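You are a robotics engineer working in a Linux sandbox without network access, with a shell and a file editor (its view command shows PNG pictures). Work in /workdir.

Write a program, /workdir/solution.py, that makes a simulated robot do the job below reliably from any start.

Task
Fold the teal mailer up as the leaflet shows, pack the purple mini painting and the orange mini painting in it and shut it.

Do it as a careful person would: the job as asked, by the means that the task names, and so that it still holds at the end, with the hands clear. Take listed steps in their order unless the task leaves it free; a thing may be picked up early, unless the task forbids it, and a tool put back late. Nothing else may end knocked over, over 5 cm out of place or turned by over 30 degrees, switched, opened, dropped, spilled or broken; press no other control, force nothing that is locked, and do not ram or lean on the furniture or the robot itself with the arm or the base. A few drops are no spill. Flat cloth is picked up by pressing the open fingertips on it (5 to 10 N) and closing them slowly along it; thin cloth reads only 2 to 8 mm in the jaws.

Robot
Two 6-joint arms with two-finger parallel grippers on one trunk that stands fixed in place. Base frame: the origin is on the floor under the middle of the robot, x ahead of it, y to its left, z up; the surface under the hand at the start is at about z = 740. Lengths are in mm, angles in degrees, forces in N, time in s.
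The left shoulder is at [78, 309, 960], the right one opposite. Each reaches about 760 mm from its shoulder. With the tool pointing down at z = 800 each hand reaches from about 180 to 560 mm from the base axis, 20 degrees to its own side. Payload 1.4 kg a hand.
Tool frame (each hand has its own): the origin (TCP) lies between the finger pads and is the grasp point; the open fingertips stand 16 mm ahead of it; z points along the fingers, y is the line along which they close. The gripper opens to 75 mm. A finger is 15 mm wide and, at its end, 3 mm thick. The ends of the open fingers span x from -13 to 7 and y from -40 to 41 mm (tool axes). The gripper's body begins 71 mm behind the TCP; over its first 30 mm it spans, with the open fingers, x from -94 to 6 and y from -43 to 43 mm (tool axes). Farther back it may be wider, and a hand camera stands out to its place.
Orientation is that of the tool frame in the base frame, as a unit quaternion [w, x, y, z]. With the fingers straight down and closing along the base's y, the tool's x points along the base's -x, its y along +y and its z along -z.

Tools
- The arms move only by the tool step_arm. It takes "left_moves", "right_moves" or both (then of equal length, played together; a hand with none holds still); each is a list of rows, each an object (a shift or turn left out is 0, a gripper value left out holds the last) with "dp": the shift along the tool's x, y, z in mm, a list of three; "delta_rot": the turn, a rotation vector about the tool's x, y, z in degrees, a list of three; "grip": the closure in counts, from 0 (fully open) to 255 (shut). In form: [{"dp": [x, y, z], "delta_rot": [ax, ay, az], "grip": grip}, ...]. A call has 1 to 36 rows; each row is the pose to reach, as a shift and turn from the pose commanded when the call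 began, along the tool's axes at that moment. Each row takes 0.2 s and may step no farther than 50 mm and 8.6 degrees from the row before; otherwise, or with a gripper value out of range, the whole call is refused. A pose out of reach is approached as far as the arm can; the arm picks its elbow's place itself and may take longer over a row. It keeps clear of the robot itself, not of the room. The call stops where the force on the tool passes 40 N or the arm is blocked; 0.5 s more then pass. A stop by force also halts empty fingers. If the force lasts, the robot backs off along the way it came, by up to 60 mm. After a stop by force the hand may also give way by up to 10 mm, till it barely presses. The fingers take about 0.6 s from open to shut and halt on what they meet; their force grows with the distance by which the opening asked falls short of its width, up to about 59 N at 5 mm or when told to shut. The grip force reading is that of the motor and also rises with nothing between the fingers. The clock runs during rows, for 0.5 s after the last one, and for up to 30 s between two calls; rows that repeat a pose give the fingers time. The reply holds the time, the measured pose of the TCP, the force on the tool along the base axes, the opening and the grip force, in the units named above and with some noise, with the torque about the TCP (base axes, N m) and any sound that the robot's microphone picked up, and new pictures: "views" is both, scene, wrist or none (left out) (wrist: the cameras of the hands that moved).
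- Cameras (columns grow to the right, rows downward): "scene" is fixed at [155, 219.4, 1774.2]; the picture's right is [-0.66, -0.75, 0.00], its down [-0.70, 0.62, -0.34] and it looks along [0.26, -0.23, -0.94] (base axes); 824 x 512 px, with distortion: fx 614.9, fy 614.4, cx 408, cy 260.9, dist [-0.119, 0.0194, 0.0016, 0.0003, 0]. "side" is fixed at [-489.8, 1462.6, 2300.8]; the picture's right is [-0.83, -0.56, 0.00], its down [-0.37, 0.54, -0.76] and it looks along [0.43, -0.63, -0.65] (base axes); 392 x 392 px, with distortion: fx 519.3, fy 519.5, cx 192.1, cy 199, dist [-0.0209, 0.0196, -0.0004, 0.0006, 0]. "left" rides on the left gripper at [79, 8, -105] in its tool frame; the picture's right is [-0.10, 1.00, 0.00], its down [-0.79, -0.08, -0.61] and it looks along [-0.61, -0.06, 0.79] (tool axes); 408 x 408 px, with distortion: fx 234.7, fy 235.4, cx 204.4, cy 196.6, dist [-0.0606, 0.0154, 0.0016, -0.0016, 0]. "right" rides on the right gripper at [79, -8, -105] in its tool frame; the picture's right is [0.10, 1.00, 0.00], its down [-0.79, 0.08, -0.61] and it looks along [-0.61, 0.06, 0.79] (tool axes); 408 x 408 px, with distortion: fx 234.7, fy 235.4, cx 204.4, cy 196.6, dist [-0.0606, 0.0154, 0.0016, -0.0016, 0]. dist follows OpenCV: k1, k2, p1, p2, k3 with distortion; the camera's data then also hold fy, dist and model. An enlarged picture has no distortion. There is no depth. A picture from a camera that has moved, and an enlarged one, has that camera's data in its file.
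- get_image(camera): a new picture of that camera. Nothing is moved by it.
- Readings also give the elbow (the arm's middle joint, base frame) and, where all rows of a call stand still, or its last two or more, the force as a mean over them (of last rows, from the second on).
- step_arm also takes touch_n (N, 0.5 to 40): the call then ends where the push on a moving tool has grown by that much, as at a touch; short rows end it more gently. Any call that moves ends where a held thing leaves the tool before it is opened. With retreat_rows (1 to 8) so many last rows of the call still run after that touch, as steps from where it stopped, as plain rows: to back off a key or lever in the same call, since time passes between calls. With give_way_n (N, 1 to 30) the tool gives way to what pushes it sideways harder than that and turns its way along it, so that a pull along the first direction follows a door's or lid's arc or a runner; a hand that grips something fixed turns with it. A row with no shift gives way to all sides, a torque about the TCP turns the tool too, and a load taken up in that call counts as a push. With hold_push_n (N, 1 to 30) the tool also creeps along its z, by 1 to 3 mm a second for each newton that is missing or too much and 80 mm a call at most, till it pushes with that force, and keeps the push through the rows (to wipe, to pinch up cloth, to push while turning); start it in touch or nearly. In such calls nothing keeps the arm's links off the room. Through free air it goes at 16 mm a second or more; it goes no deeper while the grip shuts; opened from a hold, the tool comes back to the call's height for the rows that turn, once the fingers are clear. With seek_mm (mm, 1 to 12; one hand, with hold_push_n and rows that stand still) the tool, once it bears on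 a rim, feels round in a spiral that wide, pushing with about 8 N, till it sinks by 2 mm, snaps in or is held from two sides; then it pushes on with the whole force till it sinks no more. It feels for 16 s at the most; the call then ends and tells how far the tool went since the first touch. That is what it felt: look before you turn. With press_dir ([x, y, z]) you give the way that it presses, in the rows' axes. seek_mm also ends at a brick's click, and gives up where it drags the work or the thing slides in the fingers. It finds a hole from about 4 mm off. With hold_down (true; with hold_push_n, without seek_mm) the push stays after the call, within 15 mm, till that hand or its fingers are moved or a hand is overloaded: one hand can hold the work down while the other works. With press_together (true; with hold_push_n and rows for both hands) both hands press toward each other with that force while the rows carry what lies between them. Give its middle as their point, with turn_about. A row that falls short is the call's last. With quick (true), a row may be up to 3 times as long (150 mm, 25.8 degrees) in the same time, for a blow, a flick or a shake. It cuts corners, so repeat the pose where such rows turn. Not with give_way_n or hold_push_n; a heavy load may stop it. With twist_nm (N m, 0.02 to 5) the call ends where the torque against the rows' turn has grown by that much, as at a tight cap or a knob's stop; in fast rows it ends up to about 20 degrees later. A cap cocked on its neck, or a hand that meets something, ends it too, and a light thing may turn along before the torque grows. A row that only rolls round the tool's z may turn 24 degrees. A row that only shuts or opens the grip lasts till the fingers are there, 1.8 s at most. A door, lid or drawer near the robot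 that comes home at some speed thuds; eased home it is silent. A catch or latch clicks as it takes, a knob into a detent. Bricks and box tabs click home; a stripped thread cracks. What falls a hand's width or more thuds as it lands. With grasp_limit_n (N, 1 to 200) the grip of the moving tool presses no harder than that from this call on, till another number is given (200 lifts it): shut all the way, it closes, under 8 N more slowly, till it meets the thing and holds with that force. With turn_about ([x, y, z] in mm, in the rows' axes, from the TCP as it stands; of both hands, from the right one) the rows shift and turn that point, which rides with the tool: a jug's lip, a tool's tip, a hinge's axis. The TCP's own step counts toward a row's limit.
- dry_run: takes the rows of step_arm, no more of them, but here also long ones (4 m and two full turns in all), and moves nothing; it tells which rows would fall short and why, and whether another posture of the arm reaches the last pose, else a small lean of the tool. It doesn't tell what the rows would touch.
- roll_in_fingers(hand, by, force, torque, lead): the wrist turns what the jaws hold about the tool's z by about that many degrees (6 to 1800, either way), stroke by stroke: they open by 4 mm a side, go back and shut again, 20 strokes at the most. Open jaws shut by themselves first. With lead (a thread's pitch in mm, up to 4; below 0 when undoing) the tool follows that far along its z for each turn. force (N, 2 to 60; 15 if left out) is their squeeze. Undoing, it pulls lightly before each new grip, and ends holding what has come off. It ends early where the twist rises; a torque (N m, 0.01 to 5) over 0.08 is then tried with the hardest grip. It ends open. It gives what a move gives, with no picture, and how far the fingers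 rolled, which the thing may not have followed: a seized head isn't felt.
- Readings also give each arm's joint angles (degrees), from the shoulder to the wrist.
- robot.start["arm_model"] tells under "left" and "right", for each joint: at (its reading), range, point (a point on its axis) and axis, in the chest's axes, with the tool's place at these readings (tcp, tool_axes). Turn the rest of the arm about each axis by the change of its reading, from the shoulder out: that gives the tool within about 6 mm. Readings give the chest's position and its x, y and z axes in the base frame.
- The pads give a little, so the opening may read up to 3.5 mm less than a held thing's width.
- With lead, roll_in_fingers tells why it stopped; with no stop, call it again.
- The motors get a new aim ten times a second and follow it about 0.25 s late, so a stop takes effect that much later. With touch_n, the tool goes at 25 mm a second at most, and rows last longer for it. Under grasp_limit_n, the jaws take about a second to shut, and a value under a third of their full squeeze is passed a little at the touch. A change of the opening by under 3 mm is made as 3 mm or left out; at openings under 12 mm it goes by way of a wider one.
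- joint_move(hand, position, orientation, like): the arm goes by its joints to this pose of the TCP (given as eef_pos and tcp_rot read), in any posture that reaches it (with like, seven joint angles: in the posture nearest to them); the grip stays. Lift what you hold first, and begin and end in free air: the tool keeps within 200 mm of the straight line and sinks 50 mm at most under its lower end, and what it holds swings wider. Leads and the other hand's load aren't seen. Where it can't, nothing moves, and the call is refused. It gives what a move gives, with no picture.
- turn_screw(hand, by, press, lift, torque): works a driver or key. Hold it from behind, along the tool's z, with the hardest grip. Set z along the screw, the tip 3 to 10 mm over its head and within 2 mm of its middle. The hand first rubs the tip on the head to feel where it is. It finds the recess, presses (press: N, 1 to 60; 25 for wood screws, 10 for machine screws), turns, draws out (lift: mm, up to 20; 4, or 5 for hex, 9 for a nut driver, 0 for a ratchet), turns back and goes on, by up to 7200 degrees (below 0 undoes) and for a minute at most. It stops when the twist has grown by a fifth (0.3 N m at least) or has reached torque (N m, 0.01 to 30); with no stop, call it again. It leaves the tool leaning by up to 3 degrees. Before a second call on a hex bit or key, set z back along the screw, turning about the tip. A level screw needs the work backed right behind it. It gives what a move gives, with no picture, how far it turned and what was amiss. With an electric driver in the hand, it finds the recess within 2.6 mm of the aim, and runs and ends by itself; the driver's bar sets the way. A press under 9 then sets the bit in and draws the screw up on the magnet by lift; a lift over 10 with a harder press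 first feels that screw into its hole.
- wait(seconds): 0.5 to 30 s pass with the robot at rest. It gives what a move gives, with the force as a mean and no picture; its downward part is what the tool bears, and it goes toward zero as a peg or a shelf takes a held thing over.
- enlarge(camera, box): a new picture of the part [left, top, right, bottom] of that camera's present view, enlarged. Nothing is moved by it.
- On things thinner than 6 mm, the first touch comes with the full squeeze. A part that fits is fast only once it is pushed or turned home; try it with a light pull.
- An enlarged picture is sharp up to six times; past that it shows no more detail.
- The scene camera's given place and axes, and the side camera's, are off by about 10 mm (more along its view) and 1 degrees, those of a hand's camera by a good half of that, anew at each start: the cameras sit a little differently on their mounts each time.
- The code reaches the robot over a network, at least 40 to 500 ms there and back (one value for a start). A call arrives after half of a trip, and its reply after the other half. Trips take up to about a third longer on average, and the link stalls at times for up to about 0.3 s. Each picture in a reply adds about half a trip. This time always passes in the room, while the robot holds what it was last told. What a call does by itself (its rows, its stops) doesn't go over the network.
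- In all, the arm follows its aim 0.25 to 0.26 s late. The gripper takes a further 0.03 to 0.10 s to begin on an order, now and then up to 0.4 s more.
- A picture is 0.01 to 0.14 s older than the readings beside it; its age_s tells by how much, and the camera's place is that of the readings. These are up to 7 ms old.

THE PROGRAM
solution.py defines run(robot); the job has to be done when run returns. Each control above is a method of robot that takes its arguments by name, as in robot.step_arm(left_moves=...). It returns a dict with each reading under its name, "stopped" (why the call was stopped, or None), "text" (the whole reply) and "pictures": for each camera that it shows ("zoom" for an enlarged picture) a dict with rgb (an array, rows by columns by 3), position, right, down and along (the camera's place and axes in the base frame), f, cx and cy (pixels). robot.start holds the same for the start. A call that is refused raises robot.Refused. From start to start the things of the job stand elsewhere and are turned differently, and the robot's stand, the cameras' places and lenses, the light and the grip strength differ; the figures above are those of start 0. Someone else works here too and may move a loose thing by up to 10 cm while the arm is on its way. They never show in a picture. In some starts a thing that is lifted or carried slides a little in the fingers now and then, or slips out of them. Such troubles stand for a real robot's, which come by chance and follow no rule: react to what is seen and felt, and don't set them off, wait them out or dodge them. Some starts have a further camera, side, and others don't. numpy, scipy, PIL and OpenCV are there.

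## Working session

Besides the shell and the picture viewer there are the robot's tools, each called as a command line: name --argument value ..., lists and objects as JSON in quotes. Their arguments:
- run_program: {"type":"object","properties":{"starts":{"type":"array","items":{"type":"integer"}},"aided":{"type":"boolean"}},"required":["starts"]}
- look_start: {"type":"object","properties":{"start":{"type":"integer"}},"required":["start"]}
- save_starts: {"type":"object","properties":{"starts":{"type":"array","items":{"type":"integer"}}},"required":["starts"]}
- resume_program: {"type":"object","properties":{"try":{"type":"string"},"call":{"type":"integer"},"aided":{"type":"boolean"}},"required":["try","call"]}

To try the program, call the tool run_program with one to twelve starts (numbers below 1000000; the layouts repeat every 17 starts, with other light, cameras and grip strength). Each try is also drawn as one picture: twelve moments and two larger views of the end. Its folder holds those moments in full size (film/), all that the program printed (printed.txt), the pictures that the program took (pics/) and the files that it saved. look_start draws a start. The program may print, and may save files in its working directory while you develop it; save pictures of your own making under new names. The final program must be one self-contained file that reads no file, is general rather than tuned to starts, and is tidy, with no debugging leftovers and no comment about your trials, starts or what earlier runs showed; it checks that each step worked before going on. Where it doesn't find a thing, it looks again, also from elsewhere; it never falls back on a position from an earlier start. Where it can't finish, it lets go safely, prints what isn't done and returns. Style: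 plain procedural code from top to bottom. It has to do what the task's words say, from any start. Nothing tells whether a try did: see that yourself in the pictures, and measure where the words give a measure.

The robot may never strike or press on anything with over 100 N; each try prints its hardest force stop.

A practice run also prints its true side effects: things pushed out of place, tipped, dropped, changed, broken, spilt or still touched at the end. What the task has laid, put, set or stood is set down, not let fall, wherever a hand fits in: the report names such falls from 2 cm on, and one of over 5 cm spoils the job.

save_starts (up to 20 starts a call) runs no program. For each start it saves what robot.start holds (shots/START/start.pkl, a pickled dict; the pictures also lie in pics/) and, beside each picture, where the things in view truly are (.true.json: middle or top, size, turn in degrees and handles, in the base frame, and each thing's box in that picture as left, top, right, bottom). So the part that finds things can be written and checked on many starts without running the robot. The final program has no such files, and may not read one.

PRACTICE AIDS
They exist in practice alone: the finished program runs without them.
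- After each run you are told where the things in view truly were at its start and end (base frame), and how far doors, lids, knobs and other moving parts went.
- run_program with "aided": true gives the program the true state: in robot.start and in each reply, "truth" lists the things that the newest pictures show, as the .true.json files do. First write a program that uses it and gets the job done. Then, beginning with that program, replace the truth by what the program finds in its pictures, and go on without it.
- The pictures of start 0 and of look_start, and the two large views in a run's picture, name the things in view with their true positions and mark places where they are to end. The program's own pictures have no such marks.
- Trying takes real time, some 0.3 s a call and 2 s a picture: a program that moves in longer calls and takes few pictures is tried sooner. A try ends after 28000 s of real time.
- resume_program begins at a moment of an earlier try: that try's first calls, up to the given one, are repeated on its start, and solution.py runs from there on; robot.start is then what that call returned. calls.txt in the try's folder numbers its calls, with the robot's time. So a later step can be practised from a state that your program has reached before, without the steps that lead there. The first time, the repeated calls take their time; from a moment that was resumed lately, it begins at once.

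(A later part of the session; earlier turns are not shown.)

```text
truly, at the end (base frame, mm): teal mailer middle [364.0, 20.0, 741.0], turned -90.0 degrees; purple mini painting middle [366.0, 22.0, 752.0], turned 90.0 degrees; teal mailer inside top [368.0, 20.0, 743.0], turned -90.0 degrees; orange mini painting middle [363.0, 18.0, 770.0], turned 90.0 degrees; teal mailer right wall top middle [363.0, -65.0, 805.0], turned to 89.5 degrees (shut 90.0, open 0.0); teal mailer right front ear middle [332.0, -65.0, 772.0], turned to 89.5 degrees (shut 90.0, open 0.0); teal mailer right outer wall middle [363.0, -69.0, 773.0], turned to 89.6 degrees (shut 90.0, open 0.0); teal mailer right lid wing middle [364.0, -57.0, 779.0], turned to 91.1 degrees (shut 90.0, open 0.0); teal mailer right inner wall middle [363.0, -61.0, 774.0], turned to 89.9 degrees (shut 90.0, open 0.0); teal mailer left wall top middle [365.0, 105.0, 805.0], turned to 89.4 degrees (shut 90.0, open 0.0); teal mailer right back ear middle [394.0, -65.0, 771.0], turned to 89.5 degrees (shut 90.0, open 0.0); teal mailer left front ear middle [333.0, 105.0, 772.0], turned to 89.5 degrees (shut 90.0, open 0.0); teal mailer left outer wall middle [365.0, 109.0, 773.0], turned to 89.6 degrees (shut 90.0, open 0.0); teal mailer left lid wing middle [366.0, 97.0, 779.0], turned to 89.1 degrees (shut 90.0, open 0.0); teal mailer left inner wall middle [365.0, 101.0, 774.0], turned to 89.9 degrees (shut 90.0, open 0.0); teal mailer left back ear middle [396.0, 105.0, 771.0], turned to 89.5 degrees (shut 90.0, open 0.0)
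truly, parts that move: teal mailer left front ear turns from 90 (shut) to 0 (open) degrees: -0 at the start, -10.9 to 158.7 on the way, 89.5 at the end; teal mailer left outer wall turns from 90 (shut) to 0 (open) degrees: -0 at the start, -0.1 to 90.4 on the way, 89.6 at the end; teal mailer left wall top turns from 90 (shut) to 0 (open) degrees: 0 at the start, 0 to 99.2 on the way, 89.4 at the end; teal mailer front wall turns from 90 (shut) to 0 (open) degrees: 0 at the start, 0 to 140.2 on the way, 89.2 at the end; teal mailer left inner wall turns from 90 (shut) to 0 (open) degrees: 0 at the start, 0 to 108.1 on the way, 89.9 at the end; teal mailer left back ear turns from 90 (shut) to 0 (open) degrees: 0 at the start, -6.5 to 155.6 on the way, 89.5 at the end; teal mailer back wall turns from 90 (shut) to 0 (open) degrees: -0 at the start, -0.2 to 127.1 on the way, 91.2 at the end; teal mailer right front ear turns from 90 (shut) to 0 (open) degrees: -0 at the start, -10.9 to 152.8 on the way, 89.5 at the end
the mailer is folded, packed and shut

start 66: the program ran to its end; ended at 1424 s after 792 calls; force stops 0; side effects: none; picture: runs/099_start66/film.png
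truly, at the start (base frame, mm): teal mailer middle [416.0, 43.0, 741.0], turned -92.0 degrees; purple mini painting middle [426.0, -284.0, 749.0], turned -79.0 degrees; teal mailer inside top [420.0, 43.0, 743.0], turned -92.0 degrees; orange mini painting middle [589.0, -198.0, 749.0], turned 7.0 degrees; teal mailer front wall middle [328.0, 47.0, 741.0], turned to 0.0 degrees (shut 90.0, open 0.0); teal mailer left front ear middle [334.0, 157.0, 741.0], turned to -0.0 degrees (shut 90.0, open 0.0); teal mailer right inner wall middle [408.0, -146.0, 741.0], turned to 0.0 degrees (shut 90.0, open 0.0); teal mailer right wall top middle [409.0, -112.0, 741.0], turned to 0.0 degrees (shut 90.0, open 0.0); teal mailer left outer wall middle [421.0, 163.0, 741.0], turned to -0.0 degrees (shut 90.0, open 0.0); teal mailer right front ear middle [325.0, -63.0, 741.0], turned to -0.0 degrees (shut 90.0, open 0.0); teal mailer right outer wall middle [411.0, -77.0, 741.0], turned to -0.0 degrees (shut 90.0, open 0.0); teal mailer left wall top middle [422.0, 198.0, 741.0], turned to 0.0 degrees (shut 90.0, open 0.0); teal mailer left inner wall middle [424.0, 232.0, 741.0], turned to 0.0 degrees (shut 90.0, open 0.0); teal mailer back wall middle [504.0, 39.0, 741.0], turned to -0.0 degrees (shut 90.0, open 0.0); teal mailer left back ear middle [507.0, 149.0, 741.0], turned to 0.0 degrees (shut 90.0, open 0.0); teal mailer right back ear middle [498.0, -70.0, 741.0], turned to 0.0 degrees (shut 90.0, open 0.0)
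truly, at the end (base frame, mm): teal mailer middle [376.0, 22.0, 741.0], turned -90.0 degrees; purple mini painting middle [374.0, 21.0, 752.0], turned 91.0 degrees; teal mailer inside top [380.0, 22.0, 743.0], turned -90.0 degrees; orange mini painting middle [374.0, 23.0, 770.0], turned 90.0 degrees; teal mailer right wall top middle [377.0, -63.0, 804.0], turned to 92.7 degrees (shut 90.0, open 0.0); teal mailer right front ear middle [345.0, -64.0, 772.0], turned to 89.5 degrees (shut 90.0, open 0.0); teal mailer right outer wall middle [377.0, -67.0, 773.0], turned to 89.6 degrees (shut 90.0, open 0.0); teal mailer right inner wall middle [377.0, -60.0, 773.0], turned to 86.6 degrees (shut 90.0, open 0.0); teal mailer left wall top middle [376.0, 107.0, 804.0], turned to 93.5 degrees (shut 90.0, open 0.0); teal mailer right lid wing middle [378.0, -51.0, 779.0], turned to 99.7 degrees (shut 90.0, open 0.0); teal mailer right back ear middle [408.0, -63.0, 771.0], turned to 89.5 degrees (shut 90.0, open 0.0); teal mailer left front ear middle [344.0, 107.0, 772.0], turned to 89.5 degrees (shut 90.0, open 0.0); teal mailer left outer wall middle [376.0, 110.0, 773.0], turned to 89.6 degrees (shut 90.0, open 0.0); teal mailer left lid wing middle [377.0, 99.0, 779.0], turned to 90.6 degrees (shut 90.0, open 0.0); teal mailer left inner wall middle [376.0, 103.0, 773.0], turned to 85.8 degrees (shut 90.0, open 0.0); teal mailer left back ear middle [407.0, 107.0, 771.0], turned to 89.5 degrees (shut 90.0, open 0.0)
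truly, parts that move: teal mailer front wall turns from 90 (shut) to 0 (open) degrees: 0 at the start, 0 to 140.1 on the way, 89.4 at the end; teal mailer left front ear turns from 90 (shut) to 0 (open) degrees: -0 at the start, -10.7 to 165.1 on the way, 89.5 at the end; teal mailer right inner wall turns from 90 (shut) to 0 (open) degrees: 0 at the start, 0 to 109 on the way, 86.6 at the end; teal mailer right wall top turns from 90 (shut) to 0 (open) degrees: 0 at the start, 0 to 97.8 on the way, 92.7 at the end; teal mailer left outer wall turns from 90 (shut) to 0 (open) degrees: -0 at the start, -0.1 to 90.5 on the way, 89.6 at the end; teal mailer right front ear turns from 90 (shut) to 0 (open) degrees: -0 at the start, -10.7 to 156.9 on the way, 89.5 at the end; teal mailer right outer wall turns from 90 (shut) to 0 (open) degrees: -0 at the start, -5.4 to 91.9 on the way, 89.6 at the end; teal mailer left wall top turns from 90 (shut) to 0 (open) degrees: 0 at the start, 0 to 99.1 on the way, 93.5 at the end
the mailer is folded, packed and shut

start 67: the program ran to its end; ended at 1653 s after 946 calls; force stops 0; side effects: none; picture: runs/099_start67/film.png
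truly, at the start (base frame, mm): teal mailer middle [494.0, 83.0, 741.0], turned 12.0 degrees; purple mini painting middle [361.0, -220.0, 749.0], turned 56.0 degrees; teal mailer inside top [493.0, 86.0, 743.0], turned 12.0 degrees; orange mini painting middle [617.0, -93.0, 749.0], turned 36.0 degrees; teal mailer left front ear middle [405.0, -25.0, 741.0], turned to -0.0 degrees (shut 90.0, open 0.0); teal mailer tuck flap middle [440.0, 334.0, 741.0], turned to -0.0 degrees (shut 90.0, open 0.0); teal mailer left inner wall middle [309.0, 43.0, 741.0], turned to 0.0 degrees (shut 90.0, open 0.0); teal mailer left wall top middle [343.0, 50.0, 741.0], turned to 0.0 degrees (shut 90.0, open 0.0); teal mailer left outer wall middle [377.0, 57.0, 741.0], turned to -0.0 degrees (shut 90.0, open 0.0); teal mailer front wall middle [513.0, -3.0, 741.0], turned to 0.0 degrees (shut 90.0, open 0.0); teal mailer left lid wing middle [359.0, 232.0, 741.0], turned to 0.0 degrees (shut 90.0, open 0.0); teal mailer lid middle [457.0, 253.0, 741.0], turned to -0.0 degrees (shut 90.0, open 0.0); teal mailer left back ear middle [368.0, 144.0, 741.0], turned to 0.0 degrees (shut 90.0, open 0.0); teal mailer right lid wing middle [555.0, 275.0, 741.0], turned to 0.0 degrees (shut 90.0, open 0.0); teal mailer right front ear middle [620.0, 21.0, 741.0], turned to -0.0 degrees (shut 90.0, open 0.0); teal mailer back wall middle [476.0, 169.0, 741.0], turned to -0.0 degrees (shut 90.0, open 0.0)
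truly, at the end (base frame, mm): teal mailer middle [357.0, 30.0, 741.0], turned -88.0 degrees; purple mini painting middle [354.0, 26.0, 752.0], turned 92.0 degrees; teal mailer inside top [361.0, 30.0, 743.0], turned -88.0 degrees; orange mini painting middle [354.0, 30.0, 770.0], turned 91.0 degrees; teal mailer right wall top middle [360.0, -55.0, 804.0], turned to 93.5 degrees (shut 90.0, open 0.0); teal mailer right front ear middle [328.0, -56.0, 772.0], turned to 89.5 degrees (shut 90.0, open 0.0); teal mailer right outer wall middle [360.0, -58.0, 773.0], turned to 89.6 degrees (shut 90.0, open 0.0); teal mailer right inner wall middle [360.0, -51.0, 773.0], turned to 85.8 degrees (shut 90.0, open 0.0); teal mailer left wall top middle [354.0, 115.0, 804.0], turned to 93.0 degrees (shut 90.0, open 0.0); teal mailer right lid wing middle [361.0, -43.0, 779.0], turned to 98.1 degrees (shut 90.0, open 0.0); teal mailer right back ear middle [391.0, -54.0, 771.0], turned to 89.5 degrees (shut 90.0, open 0.0); teal mailer left front ear middle [323.0, 114.0, 772.0], turned to 89.5 degrees (shut 90.0, open 0.0); teal mailer left outer wall middle [354.0, 119.0, 773.0], turned to 89.6 degrees (shut 90.0, open 0.0); teal mailer left lid wing middle [356.0, 107.0, 779.0], turned to 89.5 degrees (shut 90.0, open 0.0); teal mailer left inner wall middle [355.0, 112.0, 773.0], turned to 86.4 degrees (shut 90.0, open 0.0); teal mailer left back ear middle [385.0, 116.0, 771.0], turned to 89.5 degrees (shut 90.0, open 0.0)
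truly, parts that move: teal mailer left front ear turns from 90 (shut) to 0 (open) degrees: -0 at the start, -8.3 to 165.2 on the way, 89.5 at the end; teal mailer tuck flap turns from 90 (shut) to 0 (open) degrees: -0 at the start, -0 to 115.6 on the way, 88.1 at the end; teal mailer left inner wall turns from 90 (shut) to 0 (open) degrees: 0 at the start, 0 to 105.5 on the way, 86.4 at the end; teal mailer left wall top turns from 90 (shut) to 0 (open) degrees: 0 at the start, -0.1 to 98.9 on the way, 93 at the end; teal mailer left outer wall turns from 90 (shut) to 0 (open) degrees: -0 at the start, -0.1 to 90.5 on the way, 89.6 at the end; teal mailer front wall turns from 90 (shut) to 0 (open) degrees: 0 at the start, 0 to 138.9 on the way, 89.4 at the end; teal mailer left lid wing turns from 90 (shut) to 0 (open) degrees: 0 at the start, 0 to 154 on the way, 89.5 at the end; teal mailer lid turns from 90 (shut) to 0 (open) degrees: -0 at the start, -4.5 to 91.5 on the way, 91.5 at the end
trying again, as a move was cut short: out of reach
the mailer is folded, packed and shut

start 68: the program ran to its end; ended at 1679 s after 781 calls; force stops 0; side effects: none; picture: runs/099_start68/film.png
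truly, at the start (base frame, mm): teal mailer middle [412.0, 61.0, 741.0], turned -79.0 degrees; purple mini painting middle [296.0, -256.0, 749.0], turned 50.0 degrees; teal mailer inside top [416.0, 62.0, 743.0], turned -79.0 degrees; orange mini painting middle [457.0, -276.0, 749.0], turned -26.0 degrees; teal mailer right inner wall middle [448.0, -125.0, 741.0], turned to 0.0 degrees (shut 90.0, open 0.0); teal mailer right front ear middle [348.0, -64.0, 741.0], turned to -0.0 degrees (shut 90.0, open 0.0); teal mailer right wall top middle [442.0, -91.0, 741.0], turned to 0.0 degrees (shut 90.0, open 0.0); teal mailer right outer wall middle [435.0, -57.0, 741.0], turned to -0.0 degrees (shut 90.0, open 0.0); teal mailer left inner wall middle [376.0, 246.0, 741.0], turned to 0.0 degrees (shut 90.0, open 0.0); teal mailer left wall top middle [382.0, 213.0, 741.0], turned to 0.0 degrees (shut 90.0, open 0.0); teal mailer front wall middle [326.0, 44.0, 741.0], turned to 0.0 degrees (shut 90.0, open 0.0); teal mailer right back ear middle [518.0, -30.0, 741.0], turned to 0.0 degrees (shut 90.0, open 0.0); teal mailer left outer wall middle [389.0, 179.0, 741.0], turned to -0.0 degrees (shut 90.0, open 0.0); teal mailer left front ear middle [306.0, 152.0, 741.0], turned to -0.0 degrees (shut 90.0, open 0.0); teal mailer left back ear middle [476.0, 185.0, 741.0], turned to 0.0 degrees (shut 90.0, open 0.0); teal mailer back wall middle [498.0, 78.0, 741.0], turned to -0.0 degrees (shut 90.0, open 0.0)
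truly, at the end (base frame, mm): teal mailer middle [366.0, 18.0, 741.0], turned -91.0 degrees; purple mini painting middle [364.0, 13.0, 752.0], turned 88.0 degrees; orange mini painting middle [365.0, 15.0, 770.0], turned 89.0 degrees; teal mailer right wall top middle [364.0, -67.0, 805.0], turned to 87.4 degrees (shut 90.0, open 0.0); teal mailer right front ear middle [332.0, -66.0, 772.0], turned to 89.5 degrees (shut 90.0, open 0.0); teal mailer right outer wall middle [364.0, -70.0, 773.0], turned to 89.6 degrees (shut 90.0, open 0.0); teal mailer right inner wall middle [364.0, -63.0, 774.0], turned to 91.9 degrees (shut 90.0, open 0.0); teal mailer right lid wing middle [365.0, -57.0, 779.0], turned to 95.8 degrees (shut 90.0, open 0.0); teal mailer left wall top middle [367.0, 103.0, 805.0], turned to 88.3 degrees (shut 90.0, open 0.0); teal mailer right back ear middle [395.0, -68.0, 771.0], turned to 89.5 degrees (shut 90.0, open 0.0); teal mailer left front ear middle [336.0, 104.0, 772.0], turned to 89.5 degrees (shut 90.0, open 0.0); teal mailer left outer wall middle [367.0, 107.0, 773.0], turned to 89.6 degrees (shut 90.0, open 0.0); teal mailer left inner wall middle [367.0, 99.0, 774.0], turned to 91.0 degrees (shut 90.0, open 0.0); teal mailer left lid wing middle [368.0, 94.0, 779.0], turned to 91.4 degrees (shut 90.0, open 0.0); teal mailer left back ear middle [398.0, 103.0, 771.0], turned to 89.5 degrees (shut 90.0, open 0.0); teal mailer lid middle [366.0, 18.0, 802.0], turned to 91.4 degrees (shut 90.0, open 0.0)
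truly, parts that move: teal mailer right inner wall turns from 90 (shut) to 0 (open) degrees: 0 at the start, 0 to 107 on the way, 91.9 at the end; teal mailer right front ear turns from 90 (shut) to 0 (open) degrees: -0 at the start, -7.7 to 154.9 on the way, 89.5 at the end; teal mailer right wall top turns from 90 (shut) to 0 (open) degrees: 0 at the start, 0 to 97.8 on the way, 87.4 at the end; teal mailer right outer wall turns from 90 (shut) to 0 (open) degrees: -0 at the start, -8.6 to 91.6 on the way, 89.6 at the end; teal mailer left inner wall turns from 90 (shut) to 0 (open) degrees: 0 at the start, 0 to 107.7 on the way, 91 at the end; teal mailer left wall top turns from 90 (shut) to 0 (open) degrees: 0 at the start, 0 to 99.1 on the way, 88.3 at the end; teal mailer front wall turns from 90 (shut) to 0 (open) degrees: 0 at the start, 0 to 138.7 on the way, 89.4 at the end; teal mailer right back ear turns from 90 (shut) to 0 (open) degrees: 0 at the start, -5 to 147.5 on the way, 89.5 at the end
the mailer is folded, packed and shut

start 69: the program ran to its end; ended at 1315 s after 751 calls; force stops 0; side effects: none; picture: runs/099_start69/film.png
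truly, at the start (base frame, mm): teal mailer middle [335.0, 201.0, 741.0], turned -132.0 degrees; purple mini painting middle [255.0, -224.0, 749.0], turned 115.0 degrees; teal mailer inside top [338.0, 198.0, 743.0], turned -132.0 degrees; orange mini painting middle [385.0, -144.0, 749.0], turned 16.0 degrees; teal mailer right outer wall middle [254.0, 112.0, 741.0], turned to -0.0 degrees (shut 90.0, open 0.0); teal mailer right wall top middle [230.0, 86.0, 741.0], turned to 0.0 degrees (shut 90.0, open 0.0); teal mailer right front ear middle [197.0, 178.0, 741.0], turned to -0.0 degrees (shut 90.0, open 0.0); teal mailer right back ear middle [325.0, 61.0, 741.0], turned to 0.0 degrees (shut 90.0, open 0.0); teal mailer front wall middle [270.0, 260.0, 741.0], turned to 0.0 degrees (shut 90.0, open 0.0); teal mailer back wall middle [400.0, 141.0, 741.0], turned to -0.0 degrees (shut 90.0, open 0.0); teal mailer right inner wall middle [207.0, 61.0, 741.0], turned to 0.0 degrees (shut 90.0, open 0.0); teal mailer left outer wall middle [416.0, 289.0, 741.0], turned to -0.0 degrees (shut 90.0, open 0.0); teal mailer right lid wing middle [396.0, 9.0, 741.0], turned to 0.0 degrees (shut 90.0, open 0.0); teal mailer lid middle [464.0, 83.0, 741.0], turned to -0.0 degrees (shut 90.0, open 0.0); teal mailer left front ear middle [345.0, 340.0, 741.0], turned to -0.0 degrees (shut 90.0, open 0.0); teal mailer left back ear middle [473.0, 224.0, 741.0], turned to 0.0 degrees (shut 90.0, open 0.0)
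truly, at the end (base frame, mm): teal mailer middle [457.0, 124.0, 741.0], turned -129.0 degrees; purple mini painting middle [445.0, 115.0, 752.0], turned -128.0 degrees; teal mailer inside top [460.0, 122.0, 743.0], turned -129.0 degrees; orange mini painting middle [367.0, 23.0, 779.0], turned 51.0 degrees; teal mailer front wall middle [413.0, 160.0, 773.0], turned to 89.4 degrees (shut 90.0, open 0.0); teal mailer left front ear middle [486.0, 210.0, 772.0], turned to 89.5 degrees (shut 90.0, open 0.0); teal mailer left wall top middle [511.0, 190.0, 804.0], turned to 91.8 degrees (shut 90.0, open 0.0); teal mailer right lid wing middle [440.0, 9.0, 860.0], turned to -8.2 degrees (shut 90.0, open 0.0); teal mailer tuck flap middle [501.0, 88.0, 942.0], turned to -0.7 degrees (shut 90.0, open 0.0); teal mailer left inner wall middle [509.0, 187.0, 773.0], turned to 87.5 degrees (shut 90.0, open 0.0); teal mailer left outer wall middle [513.0, 193.0, 773.0], turned to 89.6 degrees (shut 90.0, open 0.0); teal mailer right front ear middle [378.0, 79.0, 772.0], turned to 89.5 degrees (shut 90.0, open 0.0); teal mailer right wall top middle [403.0, 58.0, 805.0], turned to 87.0 degrees (shut 90.0, open 0.0); teal mailer left lid wing middle [564.0, 166.0, 860.0], turned to 0.4 degrees (shut 90.0, open 0.0); teal mailer lid middle [501.0, 88.0, 859.0], turned to 0.0 degrees (shut 90.0, open 0.0); teal mailer right inner wall middle [405.0, 61.0, 774.0], turned to 92.3 degrees (shut 90.0, open 0.0)
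truly, parts that move: teal mailer right outer wall turns from 90 (shut) to 0 (open) degrees: -0 at the start, -6.1 to 91.7 on the way, 89.6 at the end; teal mailer right wall top turns from 90 (shut) to 0 (open) degrees: 0 at the start, 0 to 93.5 on the way, 87 at the end; teal mailer right front ear turns from 90 (shut) to 0 (open) degrees: -0 at the start, -8.9 to 159.1 on the way, 89.5 at the end; teal mailer right back ear turns from 90 (shut) to 0 (open) degrees: 0 at the start, -5 to 150.9 on the way, 89.5 at the end; teal mailer front wall turns from 90 (shut) to 0 (open) degrees: 0 at the start, 0 to 139.2 on the way, 89.4 at the end; teal mailer back wall turns from 90 (shut) to 0 (open) degrees: -0 at the start, -0.7 to 123.3 on the way, 89.8 at the end; teal mailer right inner wall turns from 90 (shut) to 0 (open) degrees: 0 at the start, 0 to 106.6 on the way, 92.3 at the end; teal mailer left outer wall turns from 90 (shut) to 0 (open) degrees: -0 at the start, -0.1 to 90.5 on the way, 89.6 at the end
trying again, as the right arm can't reach a waypoint
trying again, as the right arm can't reach a waypoint
trying again, as the right arm can't reach a waypoint
stopped, as the right arm can't reach a waypoint
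```

```bash
cd /workdir/dev; cp -r src src_bak_1545; ls; wc -l src/*; ls /workdir/runs | tail -15; ls /workdir/runs/099_start69
```

```text
b.sh
cal.py
cal11.pkl
cal2.py
cal3.py
cal8.pkl
chk.py
clr.py
d1.py
d2.py
d3.py
d4.py
d5.py
d6.py
dp.py
e1.py
e10.py
e2.py
e3.py
e4.py
e5.py
e6.py
e7.py
e8.py
e9.py
fake.py
fk.py
fk2.py
fr.py
fs.py
fs2.py
g1.py
g2.py
g3.py
g4.py
hand.py
hook.py
kin.py
lib0.py
log0.pkl
lv.py
mk.py
mont.py
o1.py
o10.py
o2.py
o3.py
o4.py
o5.py
o5b.py
o6.py
o7.py
o8.py
o9.py
opt.py
plot.py
pnp.pkl
pnp.py
rect.py
res.py
src
src_bak_1157
src_bak_1545
stiff.py
stiff2.py
sub.py
sv.py
t1.py
t2.py
t3.py
t4.py
t5.py
t6.py
t_loop.py
tabs.pkl
tb.py
top.py
wd.py
x0.py
x1.py
x2.py
x3.py
   74 src/10_head.py
  385 src/20_arm.py
   95 src/30_model.py
  380 src/40_vision.py
  204 src/50_handle.py
  515 src/60_fold.py
  144 src/70_lid.py
  213 src/90_main.py
 2010 total
094_start40
095_start26
096_start26
097_start26
098_start54
099_start58
099_start59
099_start61
099_start63
099_start64
099_start65
099_start66
099_start67
099_start68
099_start69
calls.txt
ck.pkl
film
film.png
loc001.pkl
loc002.pkl
loc003.pkl
loc004.pkl
loc005.pkl
loc006.pkl
loc007.pkl
loc008.pkl
loc009.pkl
loc010.pkl
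loc011.pkl
loc012.pkl
loc013.pkl
loc014.pkl
loc015.pkl
loc016.pkl
loc017.pkl
loc018.pkl
loc019.pkl
loc020.pkl
loc021.pkl
loc022.pkl
loc023.pkl
loc024.pkl
loc025.pkl
loc026.pkl
loc027.pkl
loc028.pkl
loc029.pkl
loc030.pkl
loc031.pkl
loc032.pkl
loc033.pkl
loc034.pkl
loc035.pkl
loc036.pkl
loc037.pkl
loc038.pkl
log.txt
pics
printed.txt
solution.py
```

```bash
cd /workdir/runs/099_start69; grep -n "=====" log.txt; awk '/===== .*pack/{f=1} f' log.txt | sed -E 's/ (LBE|LFE|RBE|RFE|LIW|LOW|RIW|ROW|LWTp|RWTp)=[0-9]+//g;s/\[[0-9]*:F[^]]*\]/./g' | cut -c1-260 | tail -90
```

```text
2:===== finding the mailer real 54 cpu 9 {'near': np.float64(170.0), 'far': np.float64(705.0), 'right': np.float64(-535.0)}
4:===== laying the purple painting aside real 75 cpu 9 
6:===== laying the orange painting aside real 91 cpu 10 
60:===== laying the blank out real 202 cpu 14 
84:===== lifting the back wall real 360 cpu 19 
107:===== folding the front wall up real 554 cpu 26 
120:===== folding the back wall up real 645 cpu 29 
128:===== folding the right ears in real 728 cpu 33 
136:===== folding the left ears in real 812 cpu 37 
160:===== locking the right side real 1021 cpu 41 
181:===== locking the left side real 1177 cpu 42 
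189:===== packing the purple painting real 1227 cpu 43 
195:===== packing the orange painting real 1275 cpu 44 
===== packing the purple painting real 1227 cpu 43 
  see [ 378.5   24.7 -129.5] {}
  T1147 seen box [376.0, 27.0, 741.0] -129.0 0 BW=90 FW=89 RLW=-8
  in_box [ 1.4 -3.7 -2.2  5.8]
  T1206 packed box [457.0, 124.0, 741.0] -129.0 0 BW=90 FW=89 RLW=-8
== ck s12 703 t1206
===== packing the orange painting real 1275 cpu 44 
  see [ 457.8  119.4 -130.3] {'lid': -1, 'flap': -1, 'right wing': 41}
  T1208 seen box [457.0, 124.0, 741.0] -129.0 0 BW=90 FW=89 RLW=-8
  LACK right 282 0 282 clamp
trying again, as the right arm can't reach a waypoint
  see [ 460.4  121.2 -130.1] {'lid': 0, 'flap': -1, 'right wing': -6}
  T1236 seen box [457.0, 124.0, 741.0] -129.0 0 BW=90 FW=89 RLW=-8
  LACK right 281 0 281 clamp
trying again, as the right arm can't reach a waypoint
  see [ 460.4  120.6 -130.1] {'lid': 0, 'flap': -1, 'right wing': -6}
  T1264 seen box [457.0, 124.0, 741.0] -129.0 0 BW=90 FW=89 RLW=-8
  LACK right 281 0 281 clamp
trying again, as the right arm can't reach a waypoint
  see [ 460.1  120.3 -130.1] {'lid': 0, 'flap': -1, 'right wing': -6}
  T1292 seen box [457.0, 124.0, 741.0] -129.0 0 BW=90 FW=89 RLW=-8
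  LACK right 281 0 281 clamp
stopped, as the right arm can't reach a waypoint
not done: folding the right wing and the flap in; folding the left wing in; shutting the lid
```

```bash
cd /workdir/dev; cat src/10_head.py src/20_arm.py
```

```text
"""Fold the teal mailer, pack the two mini paintings and shut it.

Lengths are in mm, angles in degrees, forces in N. The mailer's frame has its
origin on the table under the middle of the base panel, X to the right wall,
Y to the lid and Z up.
"""
import itertools
import re

import cv2
import numpy as np
from scipy.optimize import least_squares
from scipy.spatial import cKDTree
from scipy.spatial.distance import cdist
from scipy.spatial.transform import Rotation

S = {}  # what is known about the arms and the things, filled in by run()
SIDE = {"left": 1, "right": -1}
OTHER = {"left": "right", "right": "left"}
TABLE = 740.0


class Trouble(Exception):
    """A step could not be done or did not have its effect."""


# ---------------------------------------------------------------- geometry

def vec(*values):
    return np.array(values, float)


UP = vec(0, 0, 1)


def unit(v):
    return np.asarray(v, float) / np.linalg.norm(v)


def sin(degrees):
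    return np.sin(np.radians(degrees))


def cos(degrees):
    return np.cos(np.radians(degrees))


def wrap(degrees):
    return (degrees + 180) % 360 - 180


def rot(vector):
    """Rotation matrix of a rotation vector in degrees."""
    return cv2.Rodrigues(np.radians(np.asarray(vector, float)))[0]


def rotvec(matrix):
    return np.degrees(Rotation.from_matrix(matrix).as_rotvec())


def tool_axes(z, y):
    """Orientation with the fingers along z that closes as nearly along y as it can."""
    z = unit(z)
    y = unit(y - z * (z @ y))
    return np.column_stack([np.cross(y, z), y, z])


def leaning(toward, degrees):
    """Direction of the fingers when the wrist leans that far toward a level direction."""
    return -UP * cos(degrees) - unit(toward) * sin(degrees)


DOWN = tool_axes(-UP, vec(0, 1, 0))

# ---------------------------------------------------------------- the arms

WRIST_TO_TCP = vec(44.05, 0, 166.25)
FLANGE = vec([0, 0, 1], [0, 1, 0], [-1, 0, 0])
TIP = vec(2, 0, 16)  # end of the shut fingers, in the tool frame
STIFFNESS = np.radians([80, 80, 80, 10, 10, 10])  # N m for each degree of lag
FRICTION = vec(.25, .85, .58, .52, .57, .38)  # lag at which a joint starts to move
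FLEX = vec(.04, .04, .04, .4, .4, .4)  # degrees for each N m, unseen by the motors
PLAY = vec(.19, .05, .04, .07, .06, .06)
SHUT, OPEN = 0.0, 75.0
GRIP = 20
FINGER_BALLS = vec((2, 1, 12, 6), (-5, 3, -2, 12), (-5, 5, -20, 13), (-28, 5, -22, 13), (-5, 10, -42, 14),
                   (-32, 10, -42, 15), (-58, 10, -45, 15), (-84, 10, -54, 14))
BODY_BALLS = vec(*[(x, y, -70, 19) for x in (-82, -57, -31, -6) for y in (-29, 0, 29)],
                 *[(-44, 0, z, 33) for z in (-105, -135, -165)], *[(x, 0, -119, 12) for x in (5, 28, 50)], (85, 0, -118, 26))


def arm_pose(hand, q):
    """TCP, orientation, and the joints' axes and places for six joint angles."""
    swing = rot([0, 0, q[0]])
    base = vec(60, 300 * SIDE[hand], 960)
    upper, fore, link = (swing @ rot([0, a, 0]) for a in np.cumsum(q[1:4]))
    shoulder = base + swing @ vec(20, 0, 0)
    elbow = shoulder + upper @ vec(0, 0, 264)
    pitch = elbow + fore @ vec(245, 0, 60)
    wrist = pitch + link @ vec(74.05, 0, 0)
    yawed = link @ rot([0, 0, q[4]])
    axes = yawed @ rot([q[5], 0, 0]) @ FLANGE
    joints = vec(UP, swing[:, 1], swing[:, 1], swing[:, 1], link[:, 2], yawed[:, 0])
    return wrist + axes @ WRIST_TO_TCP, axes, joints, vec(base, shoulder, elbow, pitch, wrist, wrist)


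def arm_joints(hand, tcp, axes):
    """Joint angles for a pose, and how many degrees they stay within their ranges."""
    wrist = tcp - axes @ WRIST_TO_TCP - vec(60, 300 * SIDE[hand], 960)
    swing = np.arctan2(wrist[1], wrist[0])
    m = rot([0, 0, -np.degrees(swing)]) @ axes @ FLANGE.T
    pitch = np.arctan2(-m[2, 0], m[0, 0])
    r = np.hypot(*wrist[:2]) - 20 - 74.05 * np.cos(pitch)
    z = wrist[2] + 74.05 * np.sin(pitch)
    upper, fore = 264.0, np.hypot(245, 60)
    spare = upper + fore - np.hypot(r, z)
    d = np.clip(np.hypot(r, z), 50, upper + fore - .01)
    shoulder = np.arctan2(r, z) - np.arccos((upper ** 2 + d * d - fore ** 2) / (2 * upper * d))
    elbow = np.pi - np.arccos((upper ** 2 + fore ** 2 - d * d) / (2 * upper * fore)) - np.arctan2(245, 60)
    q = np.degrees([swing, shoulder, elbow, pitch - shoulder - elbow,
                    np.arcsin(np.clip(m[1, 0], -1, 1)), np.arctan2(-m[1, 2], m[1, 1])])
    return q, min(88 - abs(q[3]), 88 - abs(q[4]), 118 - abs(q[5]), 85 - q[2], q[2] + 70, spare - 2)


def weight_torque(hand, q):
    _, axes, joints, at = arm_pose(hand, q)
    masses = [(1.4, (at[1] + at[2]) / 2, 2), (1.0, (at[2] + at[3]) / 2, 3), (.45, (at[3] + at[4]) / 2, 4),
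              (.4, at[4] + axes @ vec(0, 0, 25), 5), (.7, at[4] + axes @ vec(2, 0, 85), 6)]
    torque = np.zeros(6)
    for kg, centre, carried_by in masses:
        lever = (centre - at[:carried_by]) / 1000
        torque[:carried_by] += (joints[:carried_by] * np.cross(lever, -9.81 * kg * UP)).sum(1)
    return torque


def lever_arms(hand, q, tip):
    """Joint torques (rows) for unit forces (columns) at a point of the tool."""
    tcp, axes, joints, at = arm_pose(hand, q)
    return np.cross(joints, tcp + axes @ tip - at) / 1000


def give(hand, q, lead, load):
    """How far the links stand from the motors' readings, apart from the zero offsets."""
    return FLEX * (weight_torque(hand, q) - load) - PLAY * lead / FRICTION


def read_pose(hand):
    reply = S["reply"]
    w, x, y, z = reply[hand + "_tcp_rot"]
    return vec(*reply[hand + "_eef_pos"]), Rotation.from_quat([x, y, z, w]).as_matrix()


def read_joints(hand):
    """The links' angles as well as they are known, without the zero offsets."""
    arm = S[hand]
    q = arm_joints(hand, *read_pose(hand))[0]
    return q + give(hand, q, arm["lead"], lever_arms(hand, q, arm["tip"]) @ arm["push"])


def true_pose(hand):
    return arm_pose(hand, read_joints(hand) + S[hand]["zero"])[:2]


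def true_tip(hand):
    tcp, axes = true_pose(hand)
    return tcp + axes @ S[hand]["tip"]


def opening(hand):
    return S["reply"][hand + "_opening"]


def take_over(hand):
    """Start planning afresh from where the arm stands."""
    arm = S[hand]
    arm.update(command=read_pose(hand), lead=np.zeros(6), trim=np.zeros(6), push=np.zeros(3))
    arm["pose"] = true_pose(hand)


def way(point, axes, width=None, push=(0, 0, 0), tip=TIP):
    """A waypoint: where a point of the tool is to be, and the force that it is to exert."""
    return dict(point=vec(*point), axes=axes, width=width, push=vec(*push), tip=tip)


def raised(waypoint, height):
    """The waypoint higher up, without its push."""
    return dict(waypoint, point=waypoint["point"] + height * UP, push=np.zeros(3))


def beam_gap(hand, q, width):
    """How far the hand and its wrist stay from the beam that carries the arms."""
    tcp, axes, _, joints = arm_pose(hand, q)
    jaw = 22 + width / 2
    parts = vec((85, 0, -118), (-44, 0, -100), (-80, -30, -70), (-80, 30, -70), (0, jaw, -50), (0, -jaw, -50))
    beyond = np.vstack([joints[3:5], tcp + parts @ axes.T])[:, ::2] - (159, 852)
    distance = np.linalg.norm(np.maximum(beyond, 0), axis=1) + np.minimum(beyond.max(1), 0)
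    return (distance - (49, 38, 23, 37, 30, 30, 24, 24)).min()


def margin(hand, waypoint):
    """About how many degrees the command for a waypoint stays within what the arm may do."""
    q, spare = arm_joints(hand, waypoint["point"] - waypoint["axes"] @ waypoint["tip"], waypoint["axes"])
    if spare < 0:
        return spare
    q = q - S[hand]["zero"] + lever_arms(hand, q, waypoint["tip"]) @ waypoint["push"] * (1 / STIFFNESS + FLEX)
    width = OPEN if waypoint["width"] is None else waypoint["width"]
    return min(arm_joints(hand, *arm_pose(hand, q)[:2])[1], beam_gap(hand, q, width) / 3)


def motor_aim(hand, tcp, axes, push, tip):
    """Joint command that gets the tool to a true pose against friction, flex and a load."""
    arm = S[hand]
    q = arm_joints(hand, tcp, axes)[0]
    change = q - arm_joints(hand, *arm["pose"])[0]
    arm["lead"] = np.clip(arm["lead"] + 6 * change, -FRICTION, FRICTION)
    arm["trim"] = arm["trim"] * np.exp(-abs(change).max() / 8)
    arm.update(pose=(tcp, axes), push=push, tip=tip)
    load = lever_arms(hand, q, tip) @ push
    return q - arm["zero"] - give(hand, q, arm["lead"], load) + arm["lead"] + arm["trim"] + load / STIFFNESS


def call(control, **arguments):
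    """Use one of the robot's controls, keeping its readings and counting the clicks that it heard."""
    reply = S["reply"] = getattr(S["robot"], control)(**arguments)
    S["clicks"] += "".join(re.findall("heard:.*", reply["text"])).count("click")
    return reply


def send(rows, **options):
    """Play lists of (joint command, opening), one for each hand that moves.

    Card that comes away from a finger pad ends a call early and resets both hands' commands;
    the resting hand then gets its command again and the remaining rows are played.
    """
    done, total = 0, len(next(iter(rows.values())))
    for _ in range(total // 30 + 8):
        steps = {}
        for hand, own in rows.items():
            start, start_axes = S[hand]["command"]
            poses = [arm_pose(hand, q)[:2] for q, _ in own[done:done + 33]]
            steps[hand] = vec(*[np.r_[start_axes.T @ (tcp - start), rotvec(start_axes.T @ axes)] for tcp, axes in poses])
            S[hand]["command"] = poses[-1]
        extra = int(max(max(np.linalg.norm(own[0, :3]) / 48, np.linalg.norm(own[0, 3:]) / 8.4) for own in steps.values()))
        moves = {}
        for hand, own in steps.items():
            eased = [own[0] * (k + 1) / (extra + 1) for k in range(extra)] + list(own)
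            moves[hand + "_moves"] = [dict(dp=step[:3].tolist(), delta_rot=step[3:].tolist()) for step in eased]
            for row, (_, width) in zip(moves[hand + "_moves"][extra:], rows[hand][done:]):
                if width is not None:
                    row["grip"] = int(np.clip(round(255 * (1 - width / OPEN)), 0, 255))
        reply = call("step_arm", **moves, **options)
        if reply["stopped"] and "left the tool" in reply["text"]:
            done = min(total - 1, done + max(0, int(re.search(r"in row (\d+)", reply["text"])[1]) - 1 - extra))
            resting = {hand: [(arm_joints(hand, *S[hand]["command"])[0], None)] for hand in SIDE if hand not in rows}
            for hand in SIDE:
                S[hand]["command"] = read_pose(hand)
            if resting:
                send(resting)
        elif reply["stopped"] or "out of reach" in reply["text"]:
            for hand in SIDE if reply["stopped"] else rows:
                take_over(hand)
            raise Trouble("a move was cut short: %s" % (reply["stopped"] or "out of reach"))
        else:
            done += 33
            if done >= total:
                return
    raise Trouble("a move was cut short again and again")


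def move(paths, step=22, turn=5, dwell=0, **options):
    """Take each hand in paths along straight lines through its waypoints, all in step."""
    for hand, path in paths.items():
        if min(arm_joints(hand, w["point"] - w["axes"] @ w["tip"], w["axes"])[1] for w in path) < 0:
            raise Trouble("the %s arm can't reach a waypoint" % hand)
    rows = {hand: [] for hand in paths}
    for index in range(max(map(len, paths.values()))):
        legs, count = {}, 1
        for hand, path in paths.items():
            goal = path[min(index, len(path) - 1)]
            tcp, axes = S[hand]["pose"]
            point, push = tcp + axes @ goal["tip"], S[hand]["push"]
            shift, twist, more = goal["point"] - point, rotvec(axes.T @ goal["axes"]), goal["push"] - push
            legs[hand] = point, axes, push, shift, twist, more, goal
            count = max(count, np.linalg.norm(shift) / step, np.linalg.norm(twist) / turn, np.linalg.norm(more) / 1.5)
        for part in np.linspace(0, 1, int(np.ceil(count)) + 1)[1:]:
            for hand, (point, axes, push, shift, twist, more, goal) in legs.items():
                now = axes @ rot(twist * part)
                q = motor_aim(hand, point + shift * part - now @ goal["tip"], now, push + more * part, goal["tip"])
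                rows[hand].append((q, goal["width"]))
    send({hand: own + own[-1:] * dwell for hand, own in rows.items()}, **options)


def settle(*hands):
    """Nudge free hands the rest of the way that joint friction kept them from."""
    for _ in range(3):
        rows = {}
        for hand in hands:
            arm = S[hand]
            tcp, axes = arm["pose"]
            if np.linalg.norm(true_tip(hand) - tcp - axes @ arm["tip"]) < .9:
                continue
            error = arm_joints(hand, tcp, axes)[0] - read_joints(hand) - arm["zero"]
            lag = error + arm["lead"] + arm["trim"]
            sign = np.sign(error)
            lead = np.where(abs(error) > .07, sign * np.maximum(sign * lag, .75 * FRICTION), lag - error)
            arm["lead"] = np.clip(lead, -FRICTION, FRICTION)
            arm["trim"] = np.clip(lead - arm["lead"], -FRICTION, FRICTION)
            rows[hand] = [(motor_aim(hand, tcp, axes, arm["push"], arm["tip"]), None)]
        if not rows:
            return
        send(rows)


def here(hand, shift=(0, 0, 0), width=None, push=(0, 0, 0)):
    """The hand's present waypoint, shifted."""
    tcp, axes = S[hand]["pose"]
    tip = S[hand]["tip"]
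    return way(tcp + axes @ tip + shift, axes, width, push, tip)


def eased(hand):
    """A waypoint where the hand has truly got to, with no push."""
    return dict(here(hand), point=true_tip(hand))


def open_up(hand, width):
    """Stop pushing, so that the hand stays where it is, and then open the jaws."""
    move({hand: [eased(hand)]})
    move({hand: [here(hand, width=width)]}, dwell=2, grasp_limit_n=200)


def catch_up(points, share=(1, 1, 1), most=25):
    """Aim farther and farther beyond given points, till fingertips that are held back get there."""
    for _ in range(4):
        lags = {hand: (point - true_tip(hand)) * share for hand, point in points.items()}
        if max(map(np.linalg.norm, lags.values())) < 1.5:
            return
        paths = {hand: [here(hand, .8 * lag, push=S[hand]["push"])] for hand, lag in lags.items()}
        if max(np.linalg.norm(paths[hand][0]["point"] - point) for hand, point in points.items()) > most:
            return
        move(paths, step=4)


def swing_path(hand, start, goal):
    """Waypoints from start to goal by way of the joints, so that no joint passes its end, without dipping."""
    first, last = (arm_joints(hand, w["point"] - w["axes"] @ w["tip"], w["axes"])[0] for w in (start, goal))
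    height = (start["point"] + start["axes"] @ (goal["tip"] - start["tip"]))[2]
    path = []
    for part in np.linspace(0, 1, 3 + int(np.abs(last - first).max() / 8))[1:]:
        tcp, axes = arm_pose(hand, first + (last - first) * part)[:2]
        point = tcp + axes @ goal["tip"]
        point[2] = max(point[2], min(TABLE + 200, height + (goal["point"][2] - height) * part))
        path.append(dict(goal, point=point, axes=axes))
    return path


def hand_balls(hand, waypoint, width):
    """Centres and radii of balls that cover a hand and its forearm."""
    tcp = waypoint["point"] - waypoint["axes"] @ waypoint["tip"]
    _, _, spindles, joints = arm_pose(hand, arm_joints(hand, tcp, waypoint["axes"])[0])
    balls = np.vstack([(FINGER_BALLS + (0, width / 2, 0, 0)) * (1, side, 1, 1) for side in (1, -1)] + [BODY_BALLS])
    links = np.vstack([np.linspace(joints[4], joints[3], 3), np.linspace(joints[3], joints[2], 8), joints[4] + 64 * spindles[4]])
    return np.vstack([tcp + balls[:, :3] @ waypoint["axes"].T, links]), np.r_[balls[:, 3], np.full(len(links), 44)]


def arm_gap(own, other):
    """The room between two arms' balls, beyond the berth that the robot keeps."""
    return (cdist(own[0], other[0]) - 1.6 * (own[1][:, None] + other[1])).min()


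def route(hand, start, goal):
    """The shortest of a few ways that keeps clear of the mailer, the table and the other arm, and what room it lacks."""
    card = cKDTree(mailer_points())
    other = hand_balls(OTHER[hand], here(OTHER[hand]), opening(OTHER[hand]))
    widths = {opening(hand), opening(hand) if goal["width"] is None else goal["width"]}

    def room(waypoint):
        gaps = [(5 * margin(hand, waypoint) + 10, (card.query(centres)[0] - radii).min(), (centres[:, 2] - radii).min() - TABLE,
                 arm_gap((centres, radii), other))
                for centres, radii in (hand_balls(hand, waypoint, width) for width in widths)]
        return np.min(gaps, 0)

    def lack(path, needed):
        return max(0, (needed - vec(*map(room, path))).max())

    def detours(end, needed):
        """Straight ways out from one end, with their lengths and what room they lack."""
        shifts = [vec(-back, out * SIDE[hand], up) for up in (0, 40, 90, 140) for out in (0, 70, 140) for back in (0, 60)]
        for shift in shifts + [-distance * end["axes"][:, 2] for distance in (50, 100)]:
            steps = [dict(end, point=end["point"] + shift * part) for part in (.25, .5, .75, 1)]
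            yield np.linalg.norm(shift), lack(steps, needed), steps[-1]

    first, last = (np.minimum(room(end) - 1, 15) for end in (start, goal))
    direct, best = swing_path(hand, start, goal), (np.inf, [])
    if not lack(direct, np.minimum(first, last)):
        return 0, direct
    needed = np.r_[15, 15, 15, min(first[3], last[3])]
    pairs = itertools.product(detours(start, first), detours(goal, last))
    for (_, early, out), (_, late, back) in sorted(pairs, key=lambda p: p[0][0] + p[1][0] + 50 * (p[0][1] + p[1][1]))[:200]:
        swing = [out] + swing_path(hand, out, back)
        best = min(best, (max(early, late, lack(swing, needed)), swing + [goal]), key=lambda option: option[0])
        if best[0] <= 0:
            break
    return best


def parking(hand):
    return way((290, 35 + 295 * SIDE[hand], 960), rot(-25 * SIDE[hand] * UP) @ rot([0, -5, 0]) @ DOWN, OPEN)


def travel(hand, goal):
    """Take a hand through free air to a goal, by way of its parking place if need be."""
    lack, path = route(hand, here(hand), goal)
    if lack > 8:
        stop = dict(parking(hand), width=None)
        legs = route(hand, here(hand), stop), route(hand, stop, goal)
        print('  LACK', hand, round(lack), round(legs[0][0]), round(legs[1][0]), __import__('sys')._getframe(1).f_code.co_name)
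        if max(legs[0][0], legs[1][0]) < lack - 3:
            path = legs[0][1] + legs[1][1]
    move({hand: path}, step=36, turn=7, grasp_limit_n=200)


def park(*hands):
    """Take hands that are not there yet to their parking places, the one with the freer way first."""
    away = [hand for hand in hands if np.linalg.norm(here(hand)["point"] - parking(hand)["point"]) > 5 or opening(hand) < OPEN - 3]
    if len(away) > 1:
        away.sort(key=lambda hand: route(hand, here(hand), parking(hand))[0])
    for hand in away:
        travel(hand, parking(hand))


def backed(waypoint, distance):
    """The waypoint drawn back along the fingers, without its push."""
    return dict(waypoint, point=waypoint["point"] - distance * waypoint["axes"][:, 2], push=np.zeros(3))


def withdraw(hand):
    """Set down or let go of whatever the hand is at, and draw it back as far as the arm allows."""
    while hand == "right" and holds_painting() and TABLE + 5 < true_tip(hand)[2] < here(hand)["point"][2] + 8:
        move({hand: [here(hand, -4 * UP)]})
    open_up(hand, min(OPEN, opening(hand) + 20))
    ways = [backed(here(hand), 60), raised(backed(here(hand), 30), 40), raised(here(hand), 50), here(hand)]
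    move({hand: [max(ways, key=lambda waypoint: min(margin(hand, waypoint), 2))]}, step=12)


def free_hands():
    """After a step has gone wrong, bring both hands to their parking places."""
    for act in (withdraw, park, park):
        for hand in ("right", "left"):
            try:
                act(hand)
            except Trouble as trouble:
                print("while freeing the %s hand, %s" % (hand, trouble))
    for hand in SIDE:
        tcp, axes = S[hand]["command"]
        x, y, z, w = Rotation.from_matrix(axes).as_quat()
        call("joint_move", hand=hand, position=tcp.tolist(), orientation=[w, x, y, z])
```

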